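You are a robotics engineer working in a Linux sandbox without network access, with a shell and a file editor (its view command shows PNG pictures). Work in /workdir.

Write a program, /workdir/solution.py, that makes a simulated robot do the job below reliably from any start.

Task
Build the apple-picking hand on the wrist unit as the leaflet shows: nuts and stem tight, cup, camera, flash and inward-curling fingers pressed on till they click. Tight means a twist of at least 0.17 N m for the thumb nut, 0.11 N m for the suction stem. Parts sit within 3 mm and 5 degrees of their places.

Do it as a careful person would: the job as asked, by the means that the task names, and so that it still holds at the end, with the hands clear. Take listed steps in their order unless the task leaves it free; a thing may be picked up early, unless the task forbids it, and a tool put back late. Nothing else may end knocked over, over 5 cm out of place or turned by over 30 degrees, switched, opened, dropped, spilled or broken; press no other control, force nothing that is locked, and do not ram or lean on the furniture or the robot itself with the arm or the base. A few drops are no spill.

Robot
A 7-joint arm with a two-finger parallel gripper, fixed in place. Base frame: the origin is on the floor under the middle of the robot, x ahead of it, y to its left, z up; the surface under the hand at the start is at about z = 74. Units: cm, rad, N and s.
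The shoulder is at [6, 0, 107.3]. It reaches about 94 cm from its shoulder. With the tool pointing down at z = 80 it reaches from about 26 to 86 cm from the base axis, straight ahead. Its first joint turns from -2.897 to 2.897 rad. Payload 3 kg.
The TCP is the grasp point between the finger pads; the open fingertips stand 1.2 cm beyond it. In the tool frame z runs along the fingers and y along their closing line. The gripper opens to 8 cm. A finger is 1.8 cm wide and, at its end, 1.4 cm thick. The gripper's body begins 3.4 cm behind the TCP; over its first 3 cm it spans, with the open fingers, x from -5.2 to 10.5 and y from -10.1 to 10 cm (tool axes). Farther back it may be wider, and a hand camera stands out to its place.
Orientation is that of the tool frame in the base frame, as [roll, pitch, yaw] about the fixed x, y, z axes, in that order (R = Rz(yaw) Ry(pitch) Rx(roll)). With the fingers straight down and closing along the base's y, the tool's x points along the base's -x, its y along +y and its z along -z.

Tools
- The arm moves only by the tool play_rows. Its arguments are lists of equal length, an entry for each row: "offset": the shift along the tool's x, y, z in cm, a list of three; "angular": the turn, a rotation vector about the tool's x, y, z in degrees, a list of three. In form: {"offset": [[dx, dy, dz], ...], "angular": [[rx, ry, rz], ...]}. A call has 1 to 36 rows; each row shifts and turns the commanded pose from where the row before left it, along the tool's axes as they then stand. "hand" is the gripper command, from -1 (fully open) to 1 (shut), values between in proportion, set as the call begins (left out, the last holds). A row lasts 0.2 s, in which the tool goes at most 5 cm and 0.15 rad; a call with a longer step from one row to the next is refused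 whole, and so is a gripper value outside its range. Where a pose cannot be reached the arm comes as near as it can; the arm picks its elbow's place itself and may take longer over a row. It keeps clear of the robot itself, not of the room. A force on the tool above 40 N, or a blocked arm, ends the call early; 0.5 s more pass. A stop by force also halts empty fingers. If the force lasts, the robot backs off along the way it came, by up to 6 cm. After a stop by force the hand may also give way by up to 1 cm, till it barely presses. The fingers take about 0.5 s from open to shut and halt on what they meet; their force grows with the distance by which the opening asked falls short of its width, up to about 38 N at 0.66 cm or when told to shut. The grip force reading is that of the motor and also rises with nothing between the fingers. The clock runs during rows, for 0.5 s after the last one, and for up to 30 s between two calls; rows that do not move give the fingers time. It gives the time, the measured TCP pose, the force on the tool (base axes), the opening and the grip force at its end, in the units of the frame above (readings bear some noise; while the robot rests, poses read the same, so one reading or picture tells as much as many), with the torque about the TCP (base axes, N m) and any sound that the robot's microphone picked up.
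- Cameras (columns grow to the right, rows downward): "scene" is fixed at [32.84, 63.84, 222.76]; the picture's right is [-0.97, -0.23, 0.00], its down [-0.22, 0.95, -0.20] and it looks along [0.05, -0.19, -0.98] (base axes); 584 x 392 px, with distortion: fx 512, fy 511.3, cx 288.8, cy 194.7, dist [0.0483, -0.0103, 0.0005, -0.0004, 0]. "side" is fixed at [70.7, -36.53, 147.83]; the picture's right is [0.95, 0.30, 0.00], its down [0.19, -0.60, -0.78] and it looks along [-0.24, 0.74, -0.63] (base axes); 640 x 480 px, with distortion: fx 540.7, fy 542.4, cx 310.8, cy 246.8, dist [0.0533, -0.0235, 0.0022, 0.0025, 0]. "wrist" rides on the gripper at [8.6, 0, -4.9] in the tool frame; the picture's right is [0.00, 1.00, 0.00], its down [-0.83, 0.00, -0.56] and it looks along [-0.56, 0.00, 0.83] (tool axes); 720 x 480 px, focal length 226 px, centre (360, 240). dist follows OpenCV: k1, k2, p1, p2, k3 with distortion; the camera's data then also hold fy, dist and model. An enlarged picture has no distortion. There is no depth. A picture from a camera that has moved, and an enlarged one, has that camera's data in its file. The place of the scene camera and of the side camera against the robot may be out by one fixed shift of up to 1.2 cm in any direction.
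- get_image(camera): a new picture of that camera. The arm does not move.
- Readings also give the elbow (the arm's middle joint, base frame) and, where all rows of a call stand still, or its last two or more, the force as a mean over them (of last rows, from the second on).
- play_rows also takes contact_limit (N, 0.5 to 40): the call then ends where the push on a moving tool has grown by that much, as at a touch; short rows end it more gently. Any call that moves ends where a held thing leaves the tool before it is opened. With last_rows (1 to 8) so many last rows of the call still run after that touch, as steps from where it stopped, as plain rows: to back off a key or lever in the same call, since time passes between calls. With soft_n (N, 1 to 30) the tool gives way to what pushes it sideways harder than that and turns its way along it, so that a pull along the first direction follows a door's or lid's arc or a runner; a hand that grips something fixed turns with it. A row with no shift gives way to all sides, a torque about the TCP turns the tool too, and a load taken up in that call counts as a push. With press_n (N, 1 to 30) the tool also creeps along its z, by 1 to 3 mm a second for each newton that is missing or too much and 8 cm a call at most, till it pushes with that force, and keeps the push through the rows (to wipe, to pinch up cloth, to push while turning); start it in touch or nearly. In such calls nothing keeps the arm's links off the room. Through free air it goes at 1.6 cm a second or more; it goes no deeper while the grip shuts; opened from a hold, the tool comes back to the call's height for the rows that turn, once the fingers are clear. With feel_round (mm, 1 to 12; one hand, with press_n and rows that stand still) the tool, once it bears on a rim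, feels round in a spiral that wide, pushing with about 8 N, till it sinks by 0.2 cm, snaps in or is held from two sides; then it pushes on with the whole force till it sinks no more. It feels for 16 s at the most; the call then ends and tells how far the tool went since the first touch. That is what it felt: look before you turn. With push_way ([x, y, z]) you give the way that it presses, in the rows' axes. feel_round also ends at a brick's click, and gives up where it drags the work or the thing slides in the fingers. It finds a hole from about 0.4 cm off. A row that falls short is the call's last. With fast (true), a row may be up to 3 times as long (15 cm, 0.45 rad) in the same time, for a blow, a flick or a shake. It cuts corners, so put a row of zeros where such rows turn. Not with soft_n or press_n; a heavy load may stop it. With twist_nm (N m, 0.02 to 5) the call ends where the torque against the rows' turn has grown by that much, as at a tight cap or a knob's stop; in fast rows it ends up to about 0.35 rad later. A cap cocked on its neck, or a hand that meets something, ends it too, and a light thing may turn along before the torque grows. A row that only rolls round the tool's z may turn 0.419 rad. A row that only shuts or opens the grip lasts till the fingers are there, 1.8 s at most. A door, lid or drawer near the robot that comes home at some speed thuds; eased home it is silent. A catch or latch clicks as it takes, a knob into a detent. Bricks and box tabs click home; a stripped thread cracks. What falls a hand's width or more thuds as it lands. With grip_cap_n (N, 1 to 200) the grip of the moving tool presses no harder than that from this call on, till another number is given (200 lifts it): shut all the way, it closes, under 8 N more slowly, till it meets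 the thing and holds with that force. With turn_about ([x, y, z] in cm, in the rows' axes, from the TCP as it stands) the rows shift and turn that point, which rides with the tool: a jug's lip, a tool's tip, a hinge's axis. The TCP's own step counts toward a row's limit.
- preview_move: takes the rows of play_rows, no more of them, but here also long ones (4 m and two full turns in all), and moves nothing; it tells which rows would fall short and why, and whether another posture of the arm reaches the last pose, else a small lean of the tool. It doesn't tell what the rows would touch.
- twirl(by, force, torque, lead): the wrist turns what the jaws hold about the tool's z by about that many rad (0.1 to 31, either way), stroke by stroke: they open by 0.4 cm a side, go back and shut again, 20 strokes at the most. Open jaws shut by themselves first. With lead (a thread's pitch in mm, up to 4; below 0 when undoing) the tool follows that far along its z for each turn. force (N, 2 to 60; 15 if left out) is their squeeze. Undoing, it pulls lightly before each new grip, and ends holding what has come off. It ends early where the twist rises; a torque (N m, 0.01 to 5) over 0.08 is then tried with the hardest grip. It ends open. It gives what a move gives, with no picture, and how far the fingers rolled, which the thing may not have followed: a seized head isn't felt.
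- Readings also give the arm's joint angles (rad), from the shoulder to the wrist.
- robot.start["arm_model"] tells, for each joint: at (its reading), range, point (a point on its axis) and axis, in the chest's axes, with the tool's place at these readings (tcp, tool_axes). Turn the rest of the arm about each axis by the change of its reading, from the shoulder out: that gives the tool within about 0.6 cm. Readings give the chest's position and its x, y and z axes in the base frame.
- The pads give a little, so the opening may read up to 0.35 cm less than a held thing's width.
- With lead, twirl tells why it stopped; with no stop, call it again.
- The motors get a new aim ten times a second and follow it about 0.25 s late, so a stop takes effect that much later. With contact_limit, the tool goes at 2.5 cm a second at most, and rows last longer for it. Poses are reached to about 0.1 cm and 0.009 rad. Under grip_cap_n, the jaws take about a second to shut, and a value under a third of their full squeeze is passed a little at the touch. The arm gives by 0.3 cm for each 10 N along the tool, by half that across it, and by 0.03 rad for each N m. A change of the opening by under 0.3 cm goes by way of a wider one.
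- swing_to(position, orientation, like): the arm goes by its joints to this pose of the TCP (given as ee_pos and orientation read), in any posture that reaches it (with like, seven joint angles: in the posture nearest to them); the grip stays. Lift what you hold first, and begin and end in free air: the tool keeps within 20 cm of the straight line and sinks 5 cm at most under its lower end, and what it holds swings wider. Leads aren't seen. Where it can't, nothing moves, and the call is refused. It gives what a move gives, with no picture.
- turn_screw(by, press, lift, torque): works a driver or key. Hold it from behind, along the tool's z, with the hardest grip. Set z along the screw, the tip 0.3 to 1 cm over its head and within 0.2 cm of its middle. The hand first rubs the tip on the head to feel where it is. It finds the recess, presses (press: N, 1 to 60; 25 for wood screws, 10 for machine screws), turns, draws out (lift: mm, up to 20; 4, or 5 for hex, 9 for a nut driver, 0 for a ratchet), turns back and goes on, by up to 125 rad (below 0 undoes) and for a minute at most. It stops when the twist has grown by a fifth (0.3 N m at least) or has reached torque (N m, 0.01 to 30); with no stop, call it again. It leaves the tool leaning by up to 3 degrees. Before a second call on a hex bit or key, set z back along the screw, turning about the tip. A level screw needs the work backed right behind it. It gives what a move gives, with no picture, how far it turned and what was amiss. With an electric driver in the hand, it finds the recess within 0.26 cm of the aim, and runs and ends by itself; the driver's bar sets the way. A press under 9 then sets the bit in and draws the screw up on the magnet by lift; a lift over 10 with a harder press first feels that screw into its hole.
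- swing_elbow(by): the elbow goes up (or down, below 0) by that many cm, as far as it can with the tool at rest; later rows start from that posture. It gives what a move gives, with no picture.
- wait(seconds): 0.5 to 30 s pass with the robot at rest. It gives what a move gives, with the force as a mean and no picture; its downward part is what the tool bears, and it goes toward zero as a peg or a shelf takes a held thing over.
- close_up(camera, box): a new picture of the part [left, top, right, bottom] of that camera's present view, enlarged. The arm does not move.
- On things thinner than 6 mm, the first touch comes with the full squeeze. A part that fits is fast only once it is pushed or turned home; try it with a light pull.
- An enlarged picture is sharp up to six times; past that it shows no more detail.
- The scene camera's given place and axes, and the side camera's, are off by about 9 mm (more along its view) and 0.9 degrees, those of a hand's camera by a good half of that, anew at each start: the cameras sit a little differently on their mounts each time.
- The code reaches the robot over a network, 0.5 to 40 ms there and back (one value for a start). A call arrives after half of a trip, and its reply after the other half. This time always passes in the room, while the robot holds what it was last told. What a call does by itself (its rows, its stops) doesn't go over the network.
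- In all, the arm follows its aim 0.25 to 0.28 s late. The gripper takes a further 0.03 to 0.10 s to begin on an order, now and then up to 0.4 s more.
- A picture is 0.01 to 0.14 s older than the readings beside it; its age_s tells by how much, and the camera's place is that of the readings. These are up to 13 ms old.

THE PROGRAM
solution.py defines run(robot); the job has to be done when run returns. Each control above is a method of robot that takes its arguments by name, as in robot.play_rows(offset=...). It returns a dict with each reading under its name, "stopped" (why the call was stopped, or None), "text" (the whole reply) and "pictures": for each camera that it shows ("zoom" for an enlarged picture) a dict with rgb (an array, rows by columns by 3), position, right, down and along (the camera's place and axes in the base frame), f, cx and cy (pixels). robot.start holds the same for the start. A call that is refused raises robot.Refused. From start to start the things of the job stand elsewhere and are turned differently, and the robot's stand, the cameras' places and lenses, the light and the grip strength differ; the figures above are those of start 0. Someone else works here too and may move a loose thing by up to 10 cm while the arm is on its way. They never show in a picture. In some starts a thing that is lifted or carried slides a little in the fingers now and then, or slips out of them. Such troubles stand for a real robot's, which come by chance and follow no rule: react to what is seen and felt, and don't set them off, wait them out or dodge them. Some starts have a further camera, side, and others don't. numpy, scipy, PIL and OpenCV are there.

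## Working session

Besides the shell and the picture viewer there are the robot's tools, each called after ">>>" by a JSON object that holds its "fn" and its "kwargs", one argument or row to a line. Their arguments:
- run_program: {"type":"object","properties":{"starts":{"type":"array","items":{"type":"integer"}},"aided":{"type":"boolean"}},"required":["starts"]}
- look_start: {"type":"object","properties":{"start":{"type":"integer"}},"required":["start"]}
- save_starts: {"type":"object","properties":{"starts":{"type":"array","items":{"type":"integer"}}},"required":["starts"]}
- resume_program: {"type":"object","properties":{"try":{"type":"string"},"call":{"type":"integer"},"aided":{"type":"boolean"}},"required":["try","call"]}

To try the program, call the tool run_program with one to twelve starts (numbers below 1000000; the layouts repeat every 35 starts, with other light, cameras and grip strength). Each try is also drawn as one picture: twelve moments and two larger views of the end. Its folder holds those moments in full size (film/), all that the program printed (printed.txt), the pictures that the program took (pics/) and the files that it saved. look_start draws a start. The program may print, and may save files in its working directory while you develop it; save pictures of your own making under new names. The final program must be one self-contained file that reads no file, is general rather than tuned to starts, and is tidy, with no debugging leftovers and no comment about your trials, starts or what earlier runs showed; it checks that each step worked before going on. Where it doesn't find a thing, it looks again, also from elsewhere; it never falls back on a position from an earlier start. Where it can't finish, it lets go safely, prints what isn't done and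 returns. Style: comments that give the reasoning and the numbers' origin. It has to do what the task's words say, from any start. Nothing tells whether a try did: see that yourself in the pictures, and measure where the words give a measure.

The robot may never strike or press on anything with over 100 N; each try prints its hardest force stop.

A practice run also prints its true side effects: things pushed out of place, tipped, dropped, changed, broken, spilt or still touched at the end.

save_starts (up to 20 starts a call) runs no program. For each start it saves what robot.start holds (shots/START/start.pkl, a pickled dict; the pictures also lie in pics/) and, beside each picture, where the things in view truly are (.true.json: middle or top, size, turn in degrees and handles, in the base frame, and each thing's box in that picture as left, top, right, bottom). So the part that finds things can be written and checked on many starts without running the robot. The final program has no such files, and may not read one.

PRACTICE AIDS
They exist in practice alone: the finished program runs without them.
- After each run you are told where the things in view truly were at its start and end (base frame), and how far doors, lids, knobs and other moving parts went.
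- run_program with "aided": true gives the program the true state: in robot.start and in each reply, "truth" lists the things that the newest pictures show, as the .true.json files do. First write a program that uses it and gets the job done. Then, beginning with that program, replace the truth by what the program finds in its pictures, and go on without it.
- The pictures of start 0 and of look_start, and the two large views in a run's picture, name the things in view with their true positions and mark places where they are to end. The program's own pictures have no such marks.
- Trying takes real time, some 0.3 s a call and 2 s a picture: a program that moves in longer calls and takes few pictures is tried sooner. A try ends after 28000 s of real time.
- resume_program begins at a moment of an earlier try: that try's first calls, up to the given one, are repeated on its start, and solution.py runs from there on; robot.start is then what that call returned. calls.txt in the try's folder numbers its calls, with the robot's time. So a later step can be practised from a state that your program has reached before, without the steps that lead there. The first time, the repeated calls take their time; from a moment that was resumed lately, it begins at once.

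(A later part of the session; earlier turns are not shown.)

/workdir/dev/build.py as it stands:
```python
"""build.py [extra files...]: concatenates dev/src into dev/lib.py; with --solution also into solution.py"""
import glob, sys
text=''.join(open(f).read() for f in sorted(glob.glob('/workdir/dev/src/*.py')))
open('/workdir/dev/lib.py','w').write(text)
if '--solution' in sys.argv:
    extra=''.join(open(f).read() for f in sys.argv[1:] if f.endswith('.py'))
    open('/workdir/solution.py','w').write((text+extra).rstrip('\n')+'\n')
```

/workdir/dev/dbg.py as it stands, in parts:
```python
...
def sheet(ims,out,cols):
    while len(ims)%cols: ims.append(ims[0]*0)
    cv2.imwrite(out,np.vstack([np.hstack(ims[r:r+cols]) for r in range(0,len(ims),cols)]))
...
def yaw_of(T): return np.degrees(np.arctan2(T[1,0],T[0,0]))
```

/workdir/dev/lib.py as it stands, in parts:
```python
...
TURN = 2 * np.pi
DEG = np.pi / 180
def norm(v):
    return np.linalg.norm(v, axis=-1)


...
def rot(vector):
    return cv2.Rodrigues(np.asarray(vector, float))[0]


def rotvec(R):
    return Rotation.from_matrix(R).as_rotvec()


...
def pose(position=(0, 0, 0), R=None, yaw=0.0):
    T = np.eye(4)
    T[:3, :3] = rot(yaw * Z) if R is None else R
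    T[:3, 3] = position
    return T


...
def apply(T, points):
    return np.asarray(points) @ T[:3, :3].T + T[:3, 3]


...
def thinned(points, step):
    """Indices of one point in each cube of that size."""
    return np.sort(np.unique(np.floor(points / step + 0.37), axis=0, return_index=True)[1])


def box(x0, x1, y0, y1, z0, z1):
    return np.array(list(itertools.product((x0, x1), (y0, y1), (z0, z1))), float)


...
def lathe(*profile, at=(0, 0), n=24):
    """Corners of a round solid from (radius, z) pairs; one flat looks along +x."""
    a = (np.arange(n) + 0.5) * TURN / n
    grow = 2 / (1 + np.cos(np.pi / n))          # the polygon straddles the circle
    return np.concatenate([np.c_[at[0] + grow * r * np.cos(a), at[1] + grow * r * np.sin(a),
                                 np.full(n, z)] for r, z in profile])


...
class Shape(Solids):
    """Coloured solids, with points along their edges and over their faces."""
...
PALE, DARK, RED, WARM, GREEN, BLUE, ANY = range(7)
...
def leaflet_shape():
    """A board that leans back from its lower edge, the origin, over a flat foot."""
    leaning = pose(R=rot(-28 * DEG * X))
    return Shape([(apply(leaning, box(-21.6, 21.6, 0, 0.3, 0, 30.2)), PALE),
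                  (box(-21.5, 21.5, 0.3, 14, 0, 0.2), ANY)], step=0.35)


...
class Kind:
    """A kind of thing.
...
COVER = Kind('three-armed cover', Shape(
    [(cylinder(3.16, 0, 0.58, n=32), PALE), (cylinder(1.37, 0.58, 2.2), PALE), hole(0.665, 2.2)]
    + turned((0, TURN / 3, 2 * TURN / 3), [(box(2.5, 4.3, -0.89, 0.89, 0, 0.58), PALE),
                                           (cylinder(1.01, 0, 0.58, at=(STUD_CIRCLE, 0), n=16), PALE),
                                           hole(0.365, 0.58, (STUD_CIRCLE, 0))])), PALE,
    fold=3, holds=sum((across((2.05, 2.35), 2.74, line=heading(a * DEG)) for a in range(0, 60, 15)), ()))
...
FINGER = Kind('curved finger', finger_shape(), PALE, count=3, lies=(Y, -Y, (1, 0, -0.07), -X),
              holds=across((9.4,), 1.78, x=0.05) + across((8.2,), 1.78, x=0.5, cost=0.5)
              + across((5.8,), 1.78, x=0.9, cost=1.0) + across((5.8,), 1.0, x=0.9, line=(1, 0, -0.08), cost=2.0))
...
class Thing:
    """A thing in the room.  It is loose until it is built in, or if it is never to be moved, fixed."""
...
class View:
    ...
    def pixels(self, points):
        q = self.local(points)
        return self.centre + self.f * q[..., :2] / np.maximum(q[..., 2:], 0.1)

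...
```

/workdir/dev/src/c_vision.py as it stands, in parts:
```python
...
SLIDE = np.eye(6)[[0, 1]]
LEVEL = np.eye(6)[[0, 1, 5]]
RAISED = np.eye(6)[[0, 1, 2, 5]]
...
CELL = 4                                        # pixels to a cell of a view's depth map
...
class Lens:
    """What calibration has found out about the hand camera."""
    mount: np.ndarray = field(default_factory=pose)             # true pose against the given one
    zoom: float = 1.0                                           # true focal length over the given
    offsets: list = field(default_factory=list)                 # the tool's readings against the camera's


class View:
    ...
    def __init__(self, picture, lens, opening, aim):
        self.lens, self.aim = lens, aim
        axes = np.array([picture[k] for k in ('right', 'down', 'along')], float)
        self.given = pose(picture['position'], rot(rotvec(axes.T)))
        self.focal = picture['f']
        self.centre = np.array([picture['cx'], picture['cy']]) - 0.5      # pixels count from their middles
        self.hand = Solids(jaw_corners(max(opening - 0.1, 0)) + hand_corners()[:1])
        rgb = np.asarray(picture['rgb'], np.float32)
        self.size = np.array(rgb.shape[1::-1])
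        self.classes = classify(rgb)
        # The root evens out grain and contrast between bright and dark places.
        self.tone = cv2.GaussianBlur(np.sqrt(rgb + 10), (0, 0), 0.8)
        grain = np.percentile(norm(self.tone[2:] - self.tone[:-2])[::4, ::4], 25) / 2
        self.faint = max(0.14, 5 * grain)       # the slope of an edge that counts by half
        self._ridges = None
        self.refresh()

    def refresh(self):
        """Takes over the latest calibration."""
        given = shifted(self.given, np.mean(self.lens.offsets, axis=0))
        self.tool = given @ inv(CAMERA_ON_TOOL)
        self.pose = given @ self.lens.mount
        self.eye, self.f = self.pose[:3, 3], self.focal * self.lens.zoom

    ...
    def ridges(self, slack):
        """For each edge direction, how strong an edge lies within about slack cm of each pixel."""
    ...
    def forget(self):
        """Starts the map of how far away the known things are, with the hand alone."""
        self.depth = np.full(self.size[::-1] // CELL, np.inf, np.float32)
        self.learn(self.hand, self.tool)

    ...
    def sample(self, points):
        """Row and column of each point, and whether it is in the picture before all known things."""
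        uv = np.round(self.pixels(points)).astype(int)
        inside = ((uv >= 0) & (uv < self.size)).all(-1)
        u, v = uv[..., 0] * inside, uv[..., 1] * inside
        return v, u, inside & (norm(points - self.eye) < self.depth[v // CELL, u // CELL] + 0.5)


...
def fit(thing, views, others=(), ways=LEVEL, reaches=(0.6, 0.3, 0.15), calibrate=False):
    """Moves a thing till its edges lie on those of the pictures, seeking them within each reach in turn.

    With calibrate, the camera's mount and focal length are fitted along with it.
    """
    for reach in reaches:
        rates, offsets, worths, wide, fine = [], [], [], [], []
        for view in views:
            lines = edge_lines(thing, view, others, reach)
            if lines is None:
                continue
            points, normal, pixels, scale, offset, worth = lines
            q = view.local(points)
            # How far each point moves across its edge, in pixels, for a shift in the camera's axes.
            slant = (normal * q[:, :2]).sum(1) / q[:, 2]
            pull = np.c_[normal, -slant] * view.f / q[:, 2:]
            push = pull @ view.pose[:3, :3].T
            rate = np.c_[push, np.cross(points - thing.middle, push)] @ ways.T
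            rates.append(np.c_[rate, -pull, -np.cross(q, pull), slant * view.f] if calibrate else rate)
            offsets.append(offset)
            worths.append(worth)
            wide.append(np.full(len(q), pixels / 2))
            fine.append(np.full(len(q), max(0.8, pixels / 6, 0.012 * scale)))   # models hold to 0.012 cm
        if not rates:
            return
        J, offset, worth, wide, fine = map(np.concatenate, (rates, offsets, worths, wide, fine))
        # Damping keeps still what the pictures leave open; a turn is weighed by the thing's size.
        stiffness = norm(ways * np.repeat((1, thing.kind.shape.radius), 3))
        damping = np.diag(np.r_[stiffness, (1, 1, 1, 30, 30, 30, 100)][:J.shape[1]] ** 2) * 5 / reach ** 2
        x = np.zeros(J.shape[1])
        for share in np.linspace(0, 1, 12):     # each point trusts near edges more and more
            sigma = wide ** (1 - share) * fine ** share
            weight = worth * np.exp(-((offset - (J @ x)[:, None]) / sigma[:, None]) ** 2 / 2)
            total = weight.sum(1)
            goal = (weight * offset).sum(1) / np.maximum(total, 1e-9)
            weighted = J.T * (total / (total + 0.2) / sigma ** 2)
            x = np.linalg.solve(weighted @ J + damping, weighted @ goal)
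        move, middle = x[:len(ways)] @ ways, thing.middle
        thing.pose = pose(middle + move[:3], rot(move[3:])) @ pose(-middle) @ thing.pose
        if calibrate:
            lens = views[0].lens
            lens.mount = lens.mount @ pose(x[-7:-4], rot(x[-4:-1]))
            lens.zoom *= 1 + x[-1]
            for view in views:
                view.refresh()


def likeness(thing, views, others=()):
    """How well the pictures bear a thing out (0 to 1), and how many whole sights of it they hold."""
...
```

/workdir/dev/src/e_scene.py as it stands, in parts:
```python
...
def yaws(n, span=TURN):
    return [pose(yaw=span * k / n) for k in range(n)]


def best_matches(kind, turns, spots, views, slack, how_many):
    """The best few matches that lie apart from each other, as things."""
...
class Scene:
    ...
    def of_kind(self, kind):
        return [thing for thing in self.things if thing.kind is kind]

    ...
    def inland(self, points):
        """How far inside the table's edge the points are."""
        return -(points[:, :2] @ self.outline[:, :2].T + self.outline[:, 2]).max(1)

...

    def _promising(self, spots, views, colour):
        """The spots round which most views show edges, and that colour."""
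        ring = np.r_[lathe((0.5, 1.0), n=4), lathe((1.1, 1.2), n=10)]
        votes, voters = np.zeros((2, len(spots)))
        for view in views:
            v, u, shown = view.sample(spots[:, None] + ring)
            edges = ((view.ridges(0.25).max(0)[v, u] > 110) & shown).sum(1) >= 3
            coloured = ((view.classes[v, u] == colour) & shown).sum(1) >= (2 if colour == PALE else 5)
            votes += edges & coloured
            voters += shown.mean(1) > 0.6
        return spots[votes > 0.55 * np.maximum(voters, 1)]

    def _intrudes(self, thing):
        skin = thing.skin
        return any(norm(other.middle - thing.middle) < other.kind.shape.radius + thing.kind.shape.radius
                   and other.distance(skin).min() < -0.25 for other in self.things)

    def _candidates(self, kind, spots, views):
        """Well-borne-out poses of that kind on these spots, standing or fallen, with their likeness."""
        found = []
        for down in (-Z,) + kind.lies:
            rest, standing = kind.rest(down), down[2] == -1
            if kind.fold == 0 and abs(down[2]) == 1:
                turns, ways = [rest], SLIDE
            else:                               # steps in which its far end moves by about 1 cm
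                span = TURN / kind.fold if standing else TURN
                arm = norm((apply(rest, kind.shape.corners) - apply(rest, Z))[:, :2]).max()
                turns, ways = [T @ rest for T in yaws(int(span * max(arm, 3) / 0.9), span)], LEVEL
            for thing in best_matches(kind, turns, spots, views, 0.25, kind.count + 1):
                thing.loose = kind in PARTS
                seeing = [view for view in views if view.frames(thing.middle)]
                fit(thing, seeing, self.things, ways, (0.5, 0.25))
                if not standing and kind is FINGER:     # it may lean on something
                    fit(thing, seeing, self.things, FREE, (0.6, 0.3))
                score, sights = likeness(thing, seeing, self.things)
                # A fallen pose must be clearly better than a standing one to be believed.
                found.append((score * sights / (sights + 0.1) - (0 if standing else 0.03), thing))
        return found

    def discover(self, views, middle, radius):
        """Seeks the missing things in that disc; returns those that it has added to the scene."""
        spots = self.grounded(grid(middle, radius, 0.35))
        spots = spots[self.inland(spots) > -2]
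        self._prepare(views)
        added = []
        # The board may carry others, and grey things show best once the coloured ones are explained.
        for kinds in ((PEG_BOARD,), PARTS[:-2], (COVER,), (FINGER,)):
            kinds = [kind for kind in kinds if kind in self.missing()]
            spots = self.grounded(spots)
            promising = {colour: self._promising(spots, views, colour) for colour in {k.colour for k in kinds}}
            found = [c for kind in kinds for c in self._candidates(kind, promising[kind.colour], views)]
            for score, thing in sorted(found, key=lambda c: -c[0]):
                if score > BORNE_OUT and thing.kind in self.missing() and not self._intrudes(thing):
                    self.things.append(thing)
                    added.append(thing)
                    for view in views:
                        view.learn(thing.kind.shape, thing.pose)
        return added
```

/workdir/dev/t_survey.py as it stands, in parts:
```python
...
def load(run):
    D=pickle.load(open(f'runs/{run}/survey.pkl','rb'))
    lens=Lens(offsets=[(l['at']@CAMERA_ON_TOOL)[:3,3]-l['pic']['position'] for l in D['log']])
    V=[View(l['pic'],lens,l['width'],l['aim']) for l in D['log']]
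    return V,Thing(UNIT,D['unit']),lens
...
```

View /workdir/pics/s2.png

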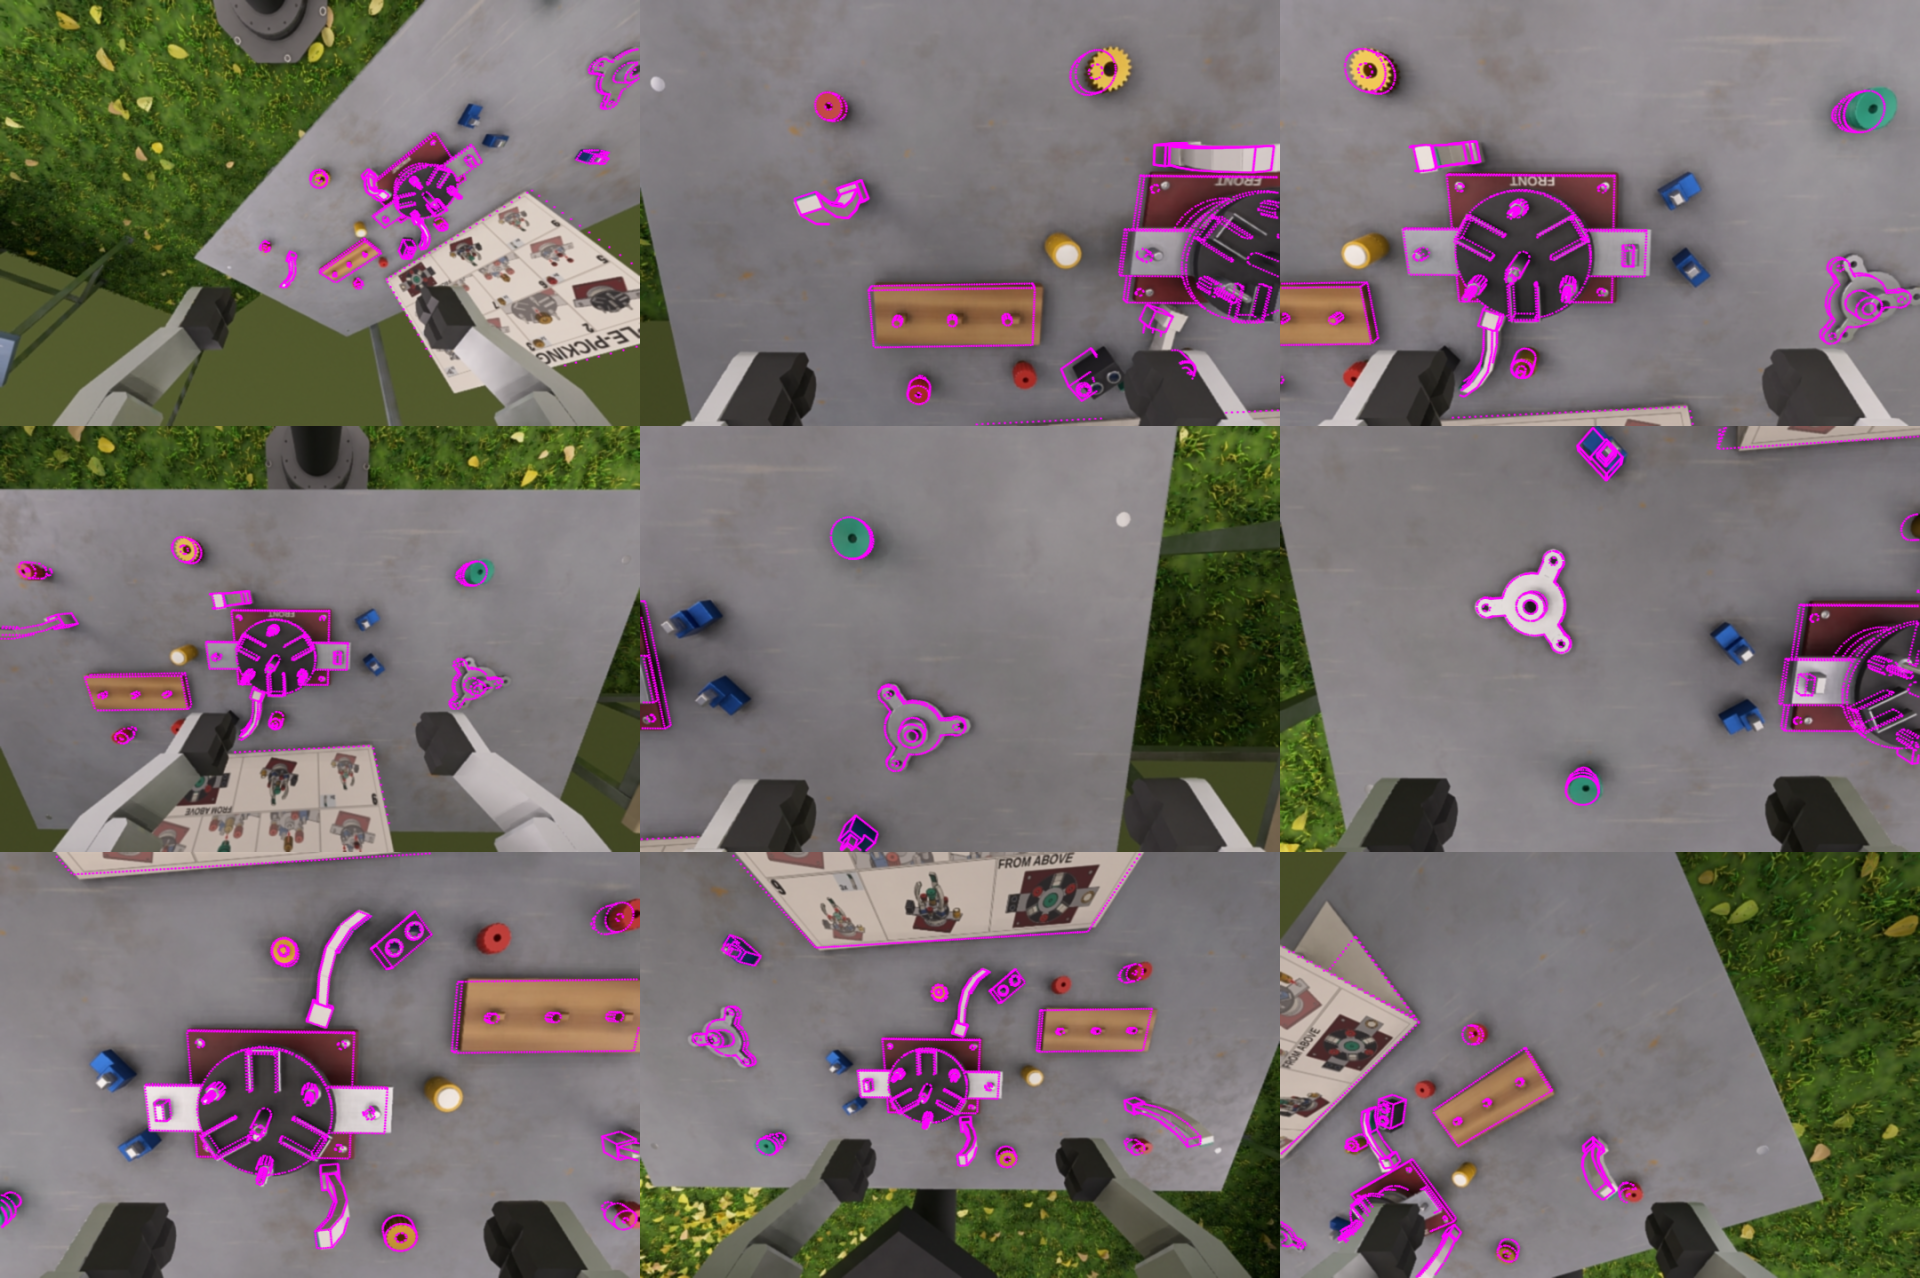

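```bash
cd /workdir; cat > /tmp/a.py <<'EOF'
import sys; sys.path.insert(0,'/workdir/dev')
from dbg import *
from t_survey import load
D=pickle.load(open(f'runs/009_start2/survey.pkl','rb'))
for l in D['log']:
    p=l['pic']; k=p['f']/226.5; print(p['rgb'].shape,p['f'],p['cx'],p['cy'],'k %.3f box %.2f %.2f w %.1f'%(k,360-p['cx']/k,240-p['cy']/k,720/k),[x for x in p if x not in('rgb','position','right','down','along','f','cx','cy','age_s')])
# register a tile against the wide picture of the same station
for a,b in ((3,5),(4,5),(10,12),(11,12),(4,3)):
    A,B=D['log'][a]['pic'],D['log'][b]['pic']
    s=cv2.SIFT_create(); g=lambda p:cv2.cvtColor(p['rgb'],cv2.COLOR_RGB2GRAY)
    k1,d1=s.detectAndCompute(g(A),None); k2,d2=s.detectAndCompute(g(B),None)
    m=[x for x,y in cv2.BFMatcher().knnMatch(d1,d2,k=2) if x.distance<.7*y.distance]
    n=lambda p,u:(np.array(u)+.25-[p['cx'],p['cy']])/p['f']
    P=np.array([n(A,k1[x.queryIdx].pt) for x in m]); Q=np.array([n(B,k2[x.trainIdx].pt) for x in m])
    M,i=cv2.estimateAffine2D(P*226,Q*226,ransacReprojThreshold=.7); print(a,b,i.sum(),len(i),np.round(M,4).tolist())
EOF
python3 /tmp/a.py
```

```text
(480, 720, 3) 226.5 360.0 240.0 k 1.000 box 0.00 0.00 w 720.0 []
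(480, 720, 3) 388.3 360.0 253.7 k 1.714 box 150.01 92.01 w 420.0 []
(480, 720, 3) 906.1 -408.0 172.0 k 4.000 box 461.99 197.00 w 180.0 []
(480, 720, 3) 388.3 358.3 252.0 k 1.714 box 151.00 93.01 w 420.0 []
(480, 720, 3) 937.4 529.7 169.7 k 4.139 box 232.01 199.00 w 174.0 []
(480, 720, 3) 226.5 360.0 240.0 k 1.000 box 0.00 0.00 w 720.0 []
(480, 720, 3) 388.3 360.0 255.4 k 1.714 box 150.01 91.02 w 420.0 []
(480, 720, 3) 876.9 1393.5 185.8 k 3.872 box 0.06 192.01 w 186.0 []
(480, 720, 3) 388.3 361.7 253.7 k 1.714 box 149.02 92.01 w 420.0 []
(480, 720, 3) 906.1 -404.0 168.0 k 4.000 box 460.99 198.00 w 180.0 []
(480, 720, 3) 388.3 360.0 252.0 k 1.714 box 150.01 93.01 w 420.0 []
(480, 720, 3) 937.4 533.8 161.4 k 4.139 box 231.02 201.00 w 174.0 []
(480, 720, 3) 226.5 360.0 240.0 k 1.000 box 0.00 0.00 w 720.0 []
(480, 720, 3) 277.4 279.2 293.9 k 1.225 box 132.03 0.03 w 587.9 []
(480, 720, 3) 970.8 887.1 -154.3 k 4.286 box 153.03 276.00 w 168.0 []
3 5 51 84 [[0.9997, -0.0, 0.0036], [-0.0001, 0.9989, 0.1124]]
4 5 21 39 [[0.9992, -0.0014, -0.1212], [0.0043, 1.0056, 0.2105]]
10 12 53 84 [[1.0007, 0.0004, 0.0364], [-0.0004, 0.9998, 0.0046]]
11 12 20 39 [[1.0009, 0.0125, -0.1381], [-0.0034, 0.9955, 0.0473]]
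4 3 40 56 [[0.9993, -0.001, -0.12], [-0.0037, 1.0016, -0.1058]]
```

```bash
cd /workdir; python3 - <<'EOF'
p='dev/src/c_vision.py'; s=open(p).read()
s=s.replace('''with the hand alone."""
        self.depth''','''with the hand alone."""
        self.refresh()
        self.depth''')
open(p,'w').write(s)
p='dev/src/e_scene.py'; s=open(p).read()
a=s.index("    def _promising"); b=s.index("    def _intrudes")
s=s[:a]+'''    def _promising(self, spots, views, colour):
        """The spots round which most views show that colour, and edges that no known thing explains."""
        ring = np.r_[lathe((0.5, 1.0), n=4), lathe((1.1, 1.2), n=10)]
        raised = spots[:, 2:] > self.table + 0.5        # there a known thing is always the background
        votes, voters = np.zeros((2, len(spots)))
        for view in views:
            v, u, shown = view.sample(spots[:, None] + ring)
            known = cv2.dilate(np.isfinite(view.depth).astype(np.uint8), np.ones((3, 3)))[v // CELL, u // CELL]
            telling = shown & (raised | (known == 0))
            edges = ((view.ridges(0.25).max(0)[v, u] > 110) & telling).sum(1) >= 3
            coloured = ((view.classes[v, u] == colour) & shown).sum(1) >= (2 if colour == PALE else 5)
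            votes += edges & coloured
            voters += telling.mean(1) > 0.5
        return spots[votes > 0.55 * np.maximum(voters, 1)]

'''+s[b:]
a=s.index("    def _candidates"); b=s.index("                thing.loose")
s=s[:a]+'''    def _candidates(self, kind, spots, views):
        """Poses of that kind on these spots, standing or fallen, each with its likeness."""
        found = []
        for down in (-Z,) + kind.lies:
            rest, standing = kind.rest(down), down[2] == -1
            arm = norm((apply(rest, kind.shape.corners) - apply(rest, Z))[:, :2]).max()
            slack = 0.25 if arm < 4.5 else 0.5  # large things are sought in coarser steps
            if kind.fold == 0 and abs(down[2]) == 1:
                turns, ways = [rest], SLIDE
            else:
                span = TURN / kind.fold if standing else TURN
                turns, ways = [T @ rest for T in yaws(int(span * max(arm, 3) / (3 * slack)), span)], LEVEL
            some = spots[thinned(spots, 1.4 * slack)]
            for thing in best_matches(kind, turns, some, views, slack, kind.count - len(self.of_kind(kind)) + 1):
'''+s[b:]
s=s.replace("fit(thing, seeing, self.things, ways, (0.5, 0.25))","fit(thing, seeing, self.things, ways, (2.5 * slack, 1.5 * slack, 0.25))")
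s=s.replace("spots[self.inland(spots) > -2]","spots[self.inland(spots) > 1.5]")
s=s.replace("(COVER,), (FINGER,)):","(COVER,), (FINGER,)):")
s=s.replace("Shape([(apply(leaning","Shape([(apply(leaning")
open(p,'w').write(s)
EOF
cat > dev/t_cal.py <<'EOF'
from dbg import *
from t_survey import load
for run in sys.argv[1:]:
    V,U,lens=load(run)
    close=[v for v in V[1:] if norm(v.aim-U.middle)<4.5 and v.f>400]
    def say(t): print(run,t,U.place,'%.2f'%yaw_of(U.pose),'mount',lens.mount[:3,3],rotvec(lens.mount[:3,:3])*1000,'%.4f'%lens.zoom,np.array([likeness(U,[v])[0] for v in close]))
    fit(U,close,ways=RAISED,reaches=(1.2,.8,.5,.3,.2,.12,.08),calibrate=True); say('a')
    fit(U,close,ways=RAISED,reaches=(.15,)*8,calibrate=True); say('b')
    U.pose[2,3]=74; fit(U,close,ways=LEVEL,reaches=(.5,.3,.15,.15,.15,.1),calibrate=True); say('z74')
EOF
python3 dev/build.py; export OMP_NUM_THREADS=1 OPENBLAS_NUM_THREADS=1; timeout 300 python3 dev/t_cal.py 009_start{0,2,3,6}
```

```text
009_start0 a [44.57 44.58 74.11] -44.98 mount [ 0.07  0.11 -0.83] [-6.81  1.36 -4.03] 0.9978 [0.68 0.76 0.66 0.67 0.76 0.62]
009_start0 b [44.57 44.58 74.22] -44.98 mount [ 0.07  0.15 -0.89] [-6.5   1.36 -4.06] 0.9962 [0.68 0.77 0.67 0.67 0.76 0.61]
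009_start0 z74 [44.57 44.58 74.  ] -44.98 mount [ 0.07  0.08 -0.75] [-6.74  1.39 -4.08] 0.9985 [0.68 0.76 0.66 0.67 0.76 0.61]
009_start2 a [48.05 40.99 74.5 ] -45.01 mount [-0.19  0.26  0.38] [ 1.09 -4.83  5.47] 1.0092 [0.71 0.76 0.66 0.62 0.77 0.6 ]
009_start2 b [48.04 40.99 74.52] -45.00 mount [-0.2   0.29  0.55] [ 2.03 -4.68  5.42] 1.0028 [0.7  0.76 0.67 0.62 0.77 0.62]
009_start2 z74 [48.05 40.99 74.  ] -45.01 mount [-0.19  0.14  0.86] [ 1.16 -4.75  5.4 ] 1.0096 [0.71 0.76 0.66 0.62 0.77 0.6 ]
009_start3 a [51.61 44.59 73.88] -44.99 mount [-0.13  0.07 -0.67] [-3.6   2.87  3.43] 1.0022 [0.56 0.63 0.62 0.63 0.67 0.54]
009_start3 b [51.61 44.59 73.76] -44.99 mount [-0.13  0.04 -0.62] [-3.83  2.91  3.48] 1.0041 [0.56 0.63 0.62 0.64 0.67 0.55]
009_start3 z74 [51.61 44.59 74.  ] -44.99 mount [-0.13  0.1  -0.78] [-3.56  2.88  3.43] 1.0018 [0.56 0.63 0.62 0.63 0.67 0.56]
009_start6 a [42.99 44.99 74.35] -89.98 mount [-0.08 -0.12  0.08] [ 4.05 -7.01 -3.68] 0.9985 [0.68 0.74 0.66 0.68 0.74 0.62]
009_start6 b [42.99 44.99 74.46] -89.99 mount [-0.08 -0.09  0.01] [ 4.35 -7.02 -3.65] 0.9973 [0.68 0.73 0.67 0.68 0.74 0.62]
009_start6 z74 [42.99 44.99 74.  ] -89.99 mount [-0.07 -0.22  0.37] [ 3.77 -7.06 -3.66] 1.0003 [0.68 0.74 0.68 0.68 0.74 0.62]
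```

```bash
cd /workdir; python3 - <<'EOF'
p='dev/src/c_vision.py'; s=open(p).read()
s=s.replace("""    zoom: float = 1.0                                           # true focal length over the given
""","")
s=s.replace("self.focal = picture['f']","self.f = picture['f']")
s=s.replace("self.eye, self.f = self.pose[:3, 3], self.focal * self.lens.zoom","self.eye = self.pose[:3, 3]")
s=s.replace("the camera's mount and focal length are fitted","the camera's mount is fitted")
s=s.replace("np.c_[rate, -pull, -np.cross(q, pull), slant * view.f]","np.c_[rate, -pull, -np.cross(q, pull)]")
s=s.replace("(1, 1, 1, 30, 30, 30, 100)","(1, 1, 1, 30, 30, 30)")
s=s.replace("""            lens = views[0].lens
            lens.mount = lens.mount @ pose(x[-7:-4], rot(x[-4:-1]))
            lens.zoom *= 1 + x[-1]
""","""            views[0].lens.mount = views[0].lens.mount @ pose(x[-6:-3], rot(x[-3:]))
""")
open(p,'w').write(s)
p='dev/t_survey.py'; s=open(p).read()
s=s.replace("ways=RAISED","ways=LEVEL").replace("'%.4f'%lens.zoom,","")
open(p,'w').write(s)
EOF
python3 dev/build.py; export OMP_NUM_THREADS=1 OPENBLAS_NUM_THREADS=1; (timeout 400 python3 dev/t_survey.py 009_start0 009_start2 > /tmp/o1 2>&1 &  timeout 400 python3 dev/t_survey.py 009_start3 009_start6 > /tmp/o2 2>&1; wait); cat /tmp/o1 /tmp/o2
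```

```text
009_start0 6 unit [44.57 44.58 74.  ] -44.98 mount [ 0.07  0.07 -0.79] [-7.21  1.39 -4.05] like 0.70 5s
 leaflet [12.31 22.81  0.  ] 3.1 0.58 20s
 peg board 1468 2s 0.72 0.52 | knuckle bloc 258 6s 0.73 0.73 0.69 0.40L 0.40L | thumb nut 1369 6s 0.86 0.59 0.38L 0.37L 0.35L | suction cup 99 1s 0.84 0.84 0.33L | flash head 1431 2s 0.73 0.41L 0.38L | drive gear 1431 2s 0.66 0.41L 0.28L | suction stem 1431 2s 0.79 0.43L 0.35L | fruit camera 332 4s 0.76 0.46L 0.37L | three-armed  10326 4s 0.82 0.31 | curved finge 9976 73s 0.76 0.75 0.71 0.50L 0.46L
  ['thumb nut d=[-41.04   2.61   0.04] dyaw=0 tilt 0/0'] 134s
009_start2 6 unit [48.05 40.99 74.  ] -45.00 mount [-0.2   0.14  1.15] [ 1.25 -4.71  5.37] like 0.70 4s
 leaflet [ 3.15 22.37  0.  ] 4.0 0.60 17s
 peg board 1511 2s 0.71 0.47 | knuckle bloc 256 5s 0.78 0.74 0.72 0.44L 0.41L | thumb nut 1479 6s 0.84 0.84 0.81 0.49L 0.44L | suction cup 111 1s 0.80 0.80 0.32L | flash head 1467 3s 0.81 0.54L 0.43L | drive gear 1467 2s 0.68 0.36L 0.29L | suction stem 1467 3s 0.76 0.40L 0.37L | fruit camera 405 4s 0.79 0.55L 0.44 | three-armed  9074 4s 0.82 0.25 | curved finge 8696 73s 0.79L 0.74 0.71 0.53L 0.51L
  ['curved finger d=[-0.   -0.04 -0.01] dyaw=-0 tilt 91/91'] 132s
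009_start3 6 unit [51.61 44.59 74.  ] -44.98 mount [-0.13  0.08 -0.72] [-4.27  2.89  3.47] like 0.62 5s
 leaflet [ 1.41 22.05  0.  ] -0.7 0.63 20s
 peg board 1483 2s 0.69 0.51 | knuckle bloc 242 5s 0.74 0.68 0.64 0.40L 0.37 | thumb nut 1242 5s 0.80 0.79 0.79 0.43L 0.42L | suction cup 104 1s 0.78 0.33 0.30L | flash head 1371 2s 0.72 0.44L 0.33L | drive gear 1371 2s 0.62 0.23L 0.19L | suction stem 1371 2s 0.73 0.38L 0.35 | fruit camera 483 4s 0.72 0.42L 0.34L | three-armed  7032 4s 0.71 0.22 | curved finge 6444 60s 0.66 0.66 0.64 0.50L 0.48L
  [] 120s
009_start6 6 unit [42.99 44.99 74.  ] -89.98 mount [-0.07 -0.22  0.38] [ 3.69 -7.06 -3.65] like 0.69 3s
 leaflet [ 7.89 21.15  0.  ] -0.3 0.57 13s
 peg board 1499 3s 0.67 0.44 | knuckle bloc 274 7s 0.68 0.66 0.66 0.36L 0.35L | thumb nut 1368 7s 0.83 0.82 0.49 0.39L 0.39L | suction cup 110 2s 0.81 0.32L 0.29L | flash head 1491 4s 0.78 0.46L 0.34L | drive gear 1491 3s 0.68 0.21L 0.21L | suction stem 1491 3s 0.76 0.35L 0.34 | fruit camera 294 4s 0.69 0.42L 0.32L | three-armed  8787 5s 0.80 0.26 | curved finge 8464 81s 0.71 0.70 0.69L 0.46 0.42L
  ['curved finger d=[-0.08 -0.01 -0.01] dyaw=0 tilt 91/91'] 146s
```

View /workdir/pics/s0.png

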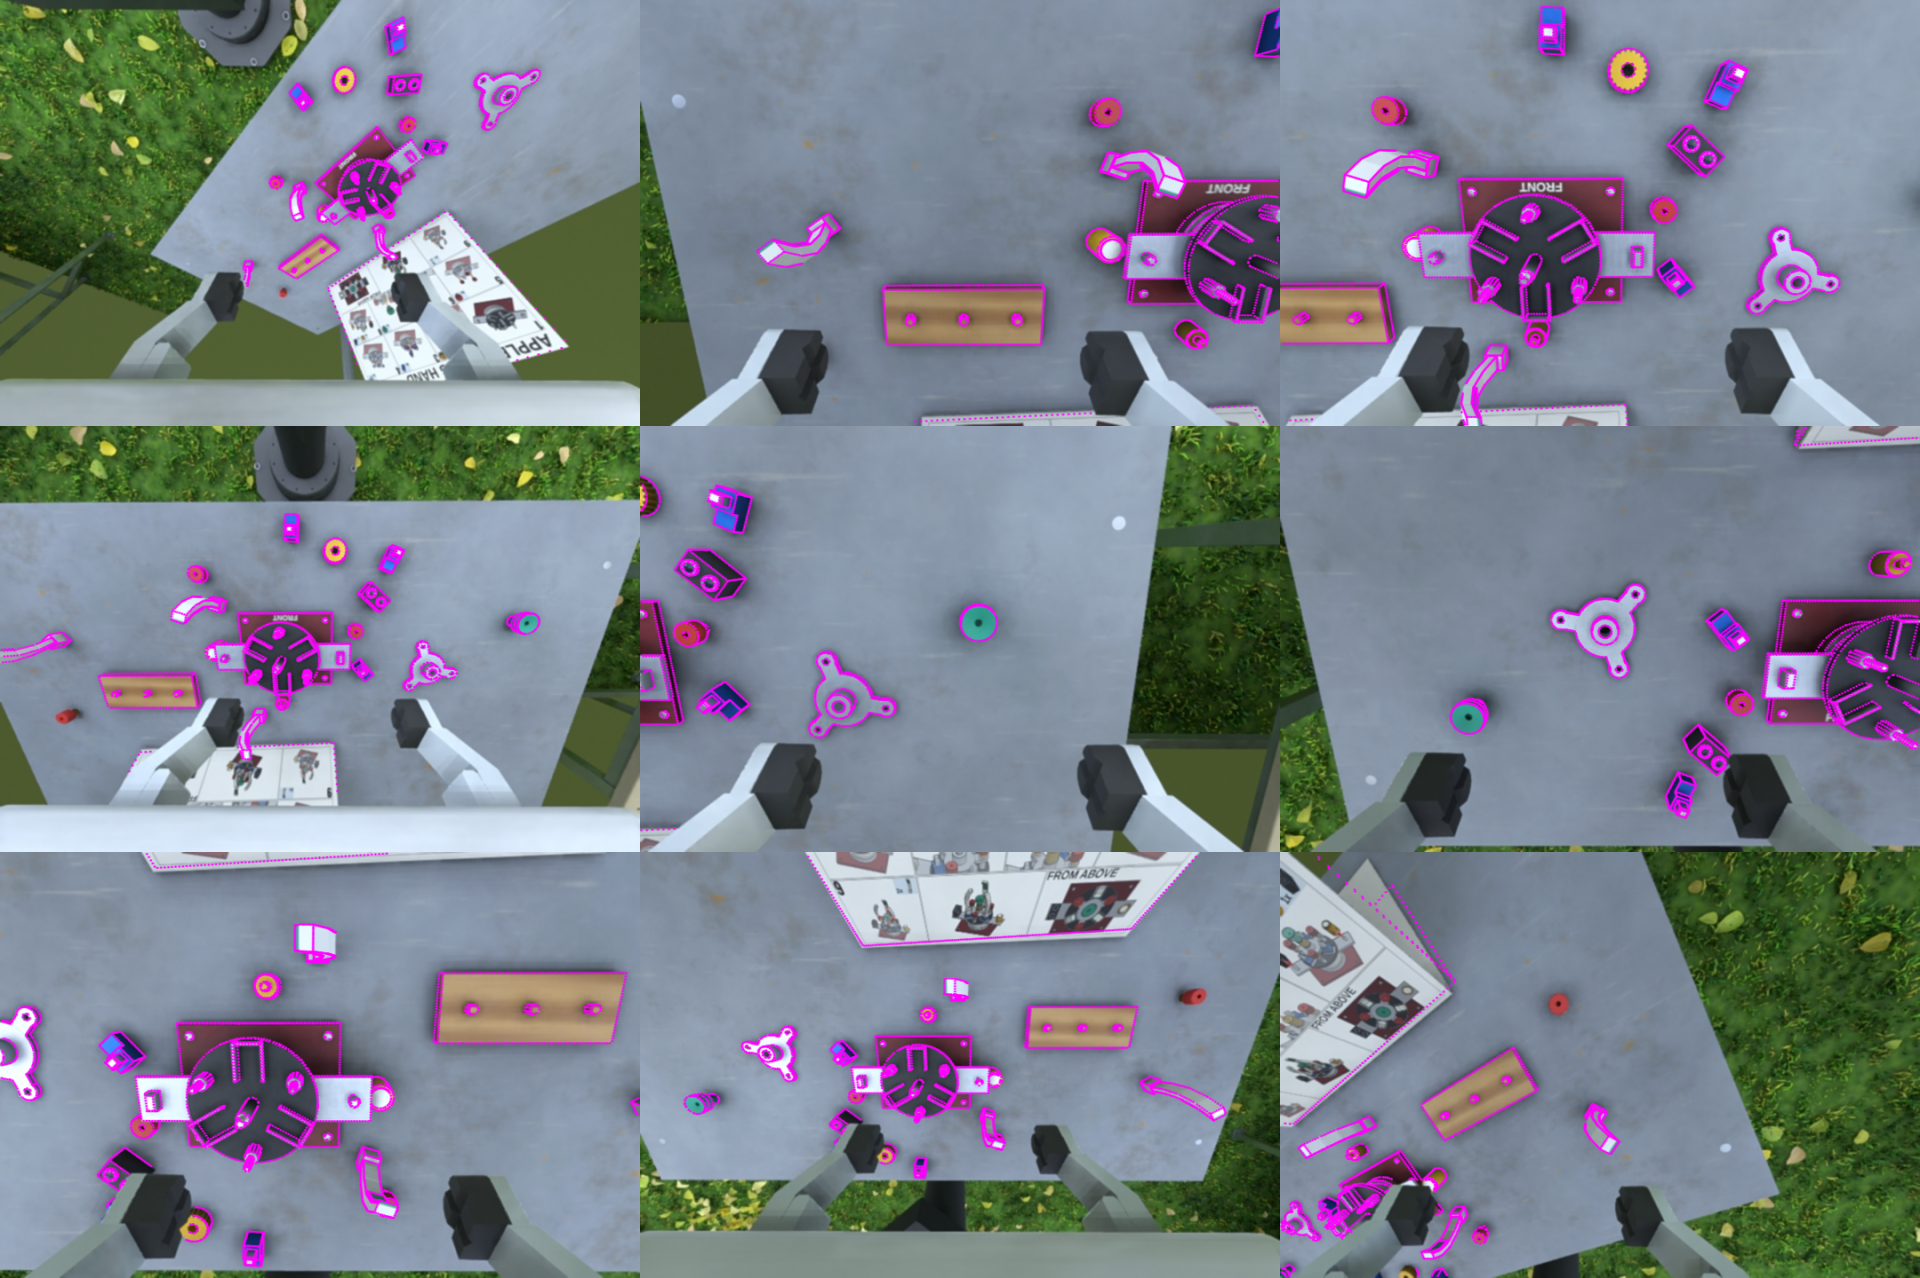

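```bash
cd /workdir; cat > /tmp/a.py <<'EOF'
import sys; sys.path.insert(0,'/workdir/dev')
from dbg import *
from t_survey import load
data=[]
for st in (0,2,3,6):
    V,U,lens=load(f'009_start{st}')
    close=[v for v in V[1:] if norm(v.aim-U.middle)<4.5 and v.f>400]; wide=[v for v in V if v not in close]
    fit(U,close,ways=LEVEL,reaches=(1.2,.8,.5,.3,.2,.12),calibrate=True)
    for v in V: v.refresh()
    sc=pickle.load(open(f'dev/scene{st}.pkl','rb')); data.append((wide,U,sc[1][1]))
    print(st,[ '%.2f'%v.faint for v in wide])
# rectify the leaflet's outline onto its modelled plane
ims=[]
for wide,U,T in data[:2]:
    P=T@pose(R=rot(-28*DEG*X))
    g=np.mgrid[34:-4:-.125,-26:26:.125]; pts=apply(P,np.dstack([g[1],0*g[0],g[0]]))
    for v in (wide[0],wide[3],wide[7],wide[8]):
        im=cv2.remap(np.clip(v.tone**2-10,0,255).astype(np.uint8)[...,::-1].copy(),v.pixels(pts).astype(np.float32),None,cv2.INTER_LINEAR)
        cv2.rectangle(im,(int(4.4*8),int(3.8*8)),(int(47.6*8),34*8),(255,0,255),1); ims.append(im)
sheet(ims,'pics/m1.png',4)
pickle.dump(data,open('/tmp/leaf.pkl','wb'))
for w,lean in ((21.6,28),(21.6,30),(21.6,32),(21.6,34),(21.2,30),(22,30),(22,32),(21.2,32),(21.6,26)):
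    out=[]
    for wide,U,T in data:
        K=Kind('l',Shape([(apply(pose(R=rot(-lean*DEG*X)),box(-w,w,0,.3,0,31)),PALE)],step=.35),PALE)
        best=(0,)
        for dy in (-1,0):
            t=Thing(K,T@pose((0,dy,0))); fit(t,wide,[U],reaches=(1,.5,.3)); best=max(best,(round(likeness(t,wide,[U])[0],2),dy))
        out.append(best[0])
    print(w,lean,np.array(out))
EOF
export OMP_NUM_THREADS=1 OPENBLAS_NUM_THREADS=1; timeout 500 python3 /tmp/a.py
```

```text
0 ['0.14', '0.14', '0.14', '0.14', '0.14', '0.14', '0.14', '0.14', '0.14']
2 ['0.14', '0.14', '0.14', '0.14', '0.14', '0.14', '0.14', '0.14', '0.14']
3 ['0.14', '0.14', '0.14', '0.14', '0.14', '0.14', '0.14', '0.14', '0.14']
6 ['0.14', '0.14', '0.14', '0.14', '0.14', '0.14', '0.14', '0.14', '0.14']
21.6 28 [0.54 0.57 0.66 0.5 ]
21.6 30 [0.6  0.52 0.57 0.52]
21.6 32 [0.66 0.62 0.68 0.7 ]
21.6 34 [0.61 0.66 0.66 0.56]
21.2 30 [0.67 0.67 0.65 0.63]
22 30 [0.58 0.51 0.62 0.48]
22 32 [0.61 0.58 0.66 0.63]
21.2 32 [0.63 0.68 0.68 0.7 ]
21.6 26 [0.6  0.56 0.67 0.47]
```

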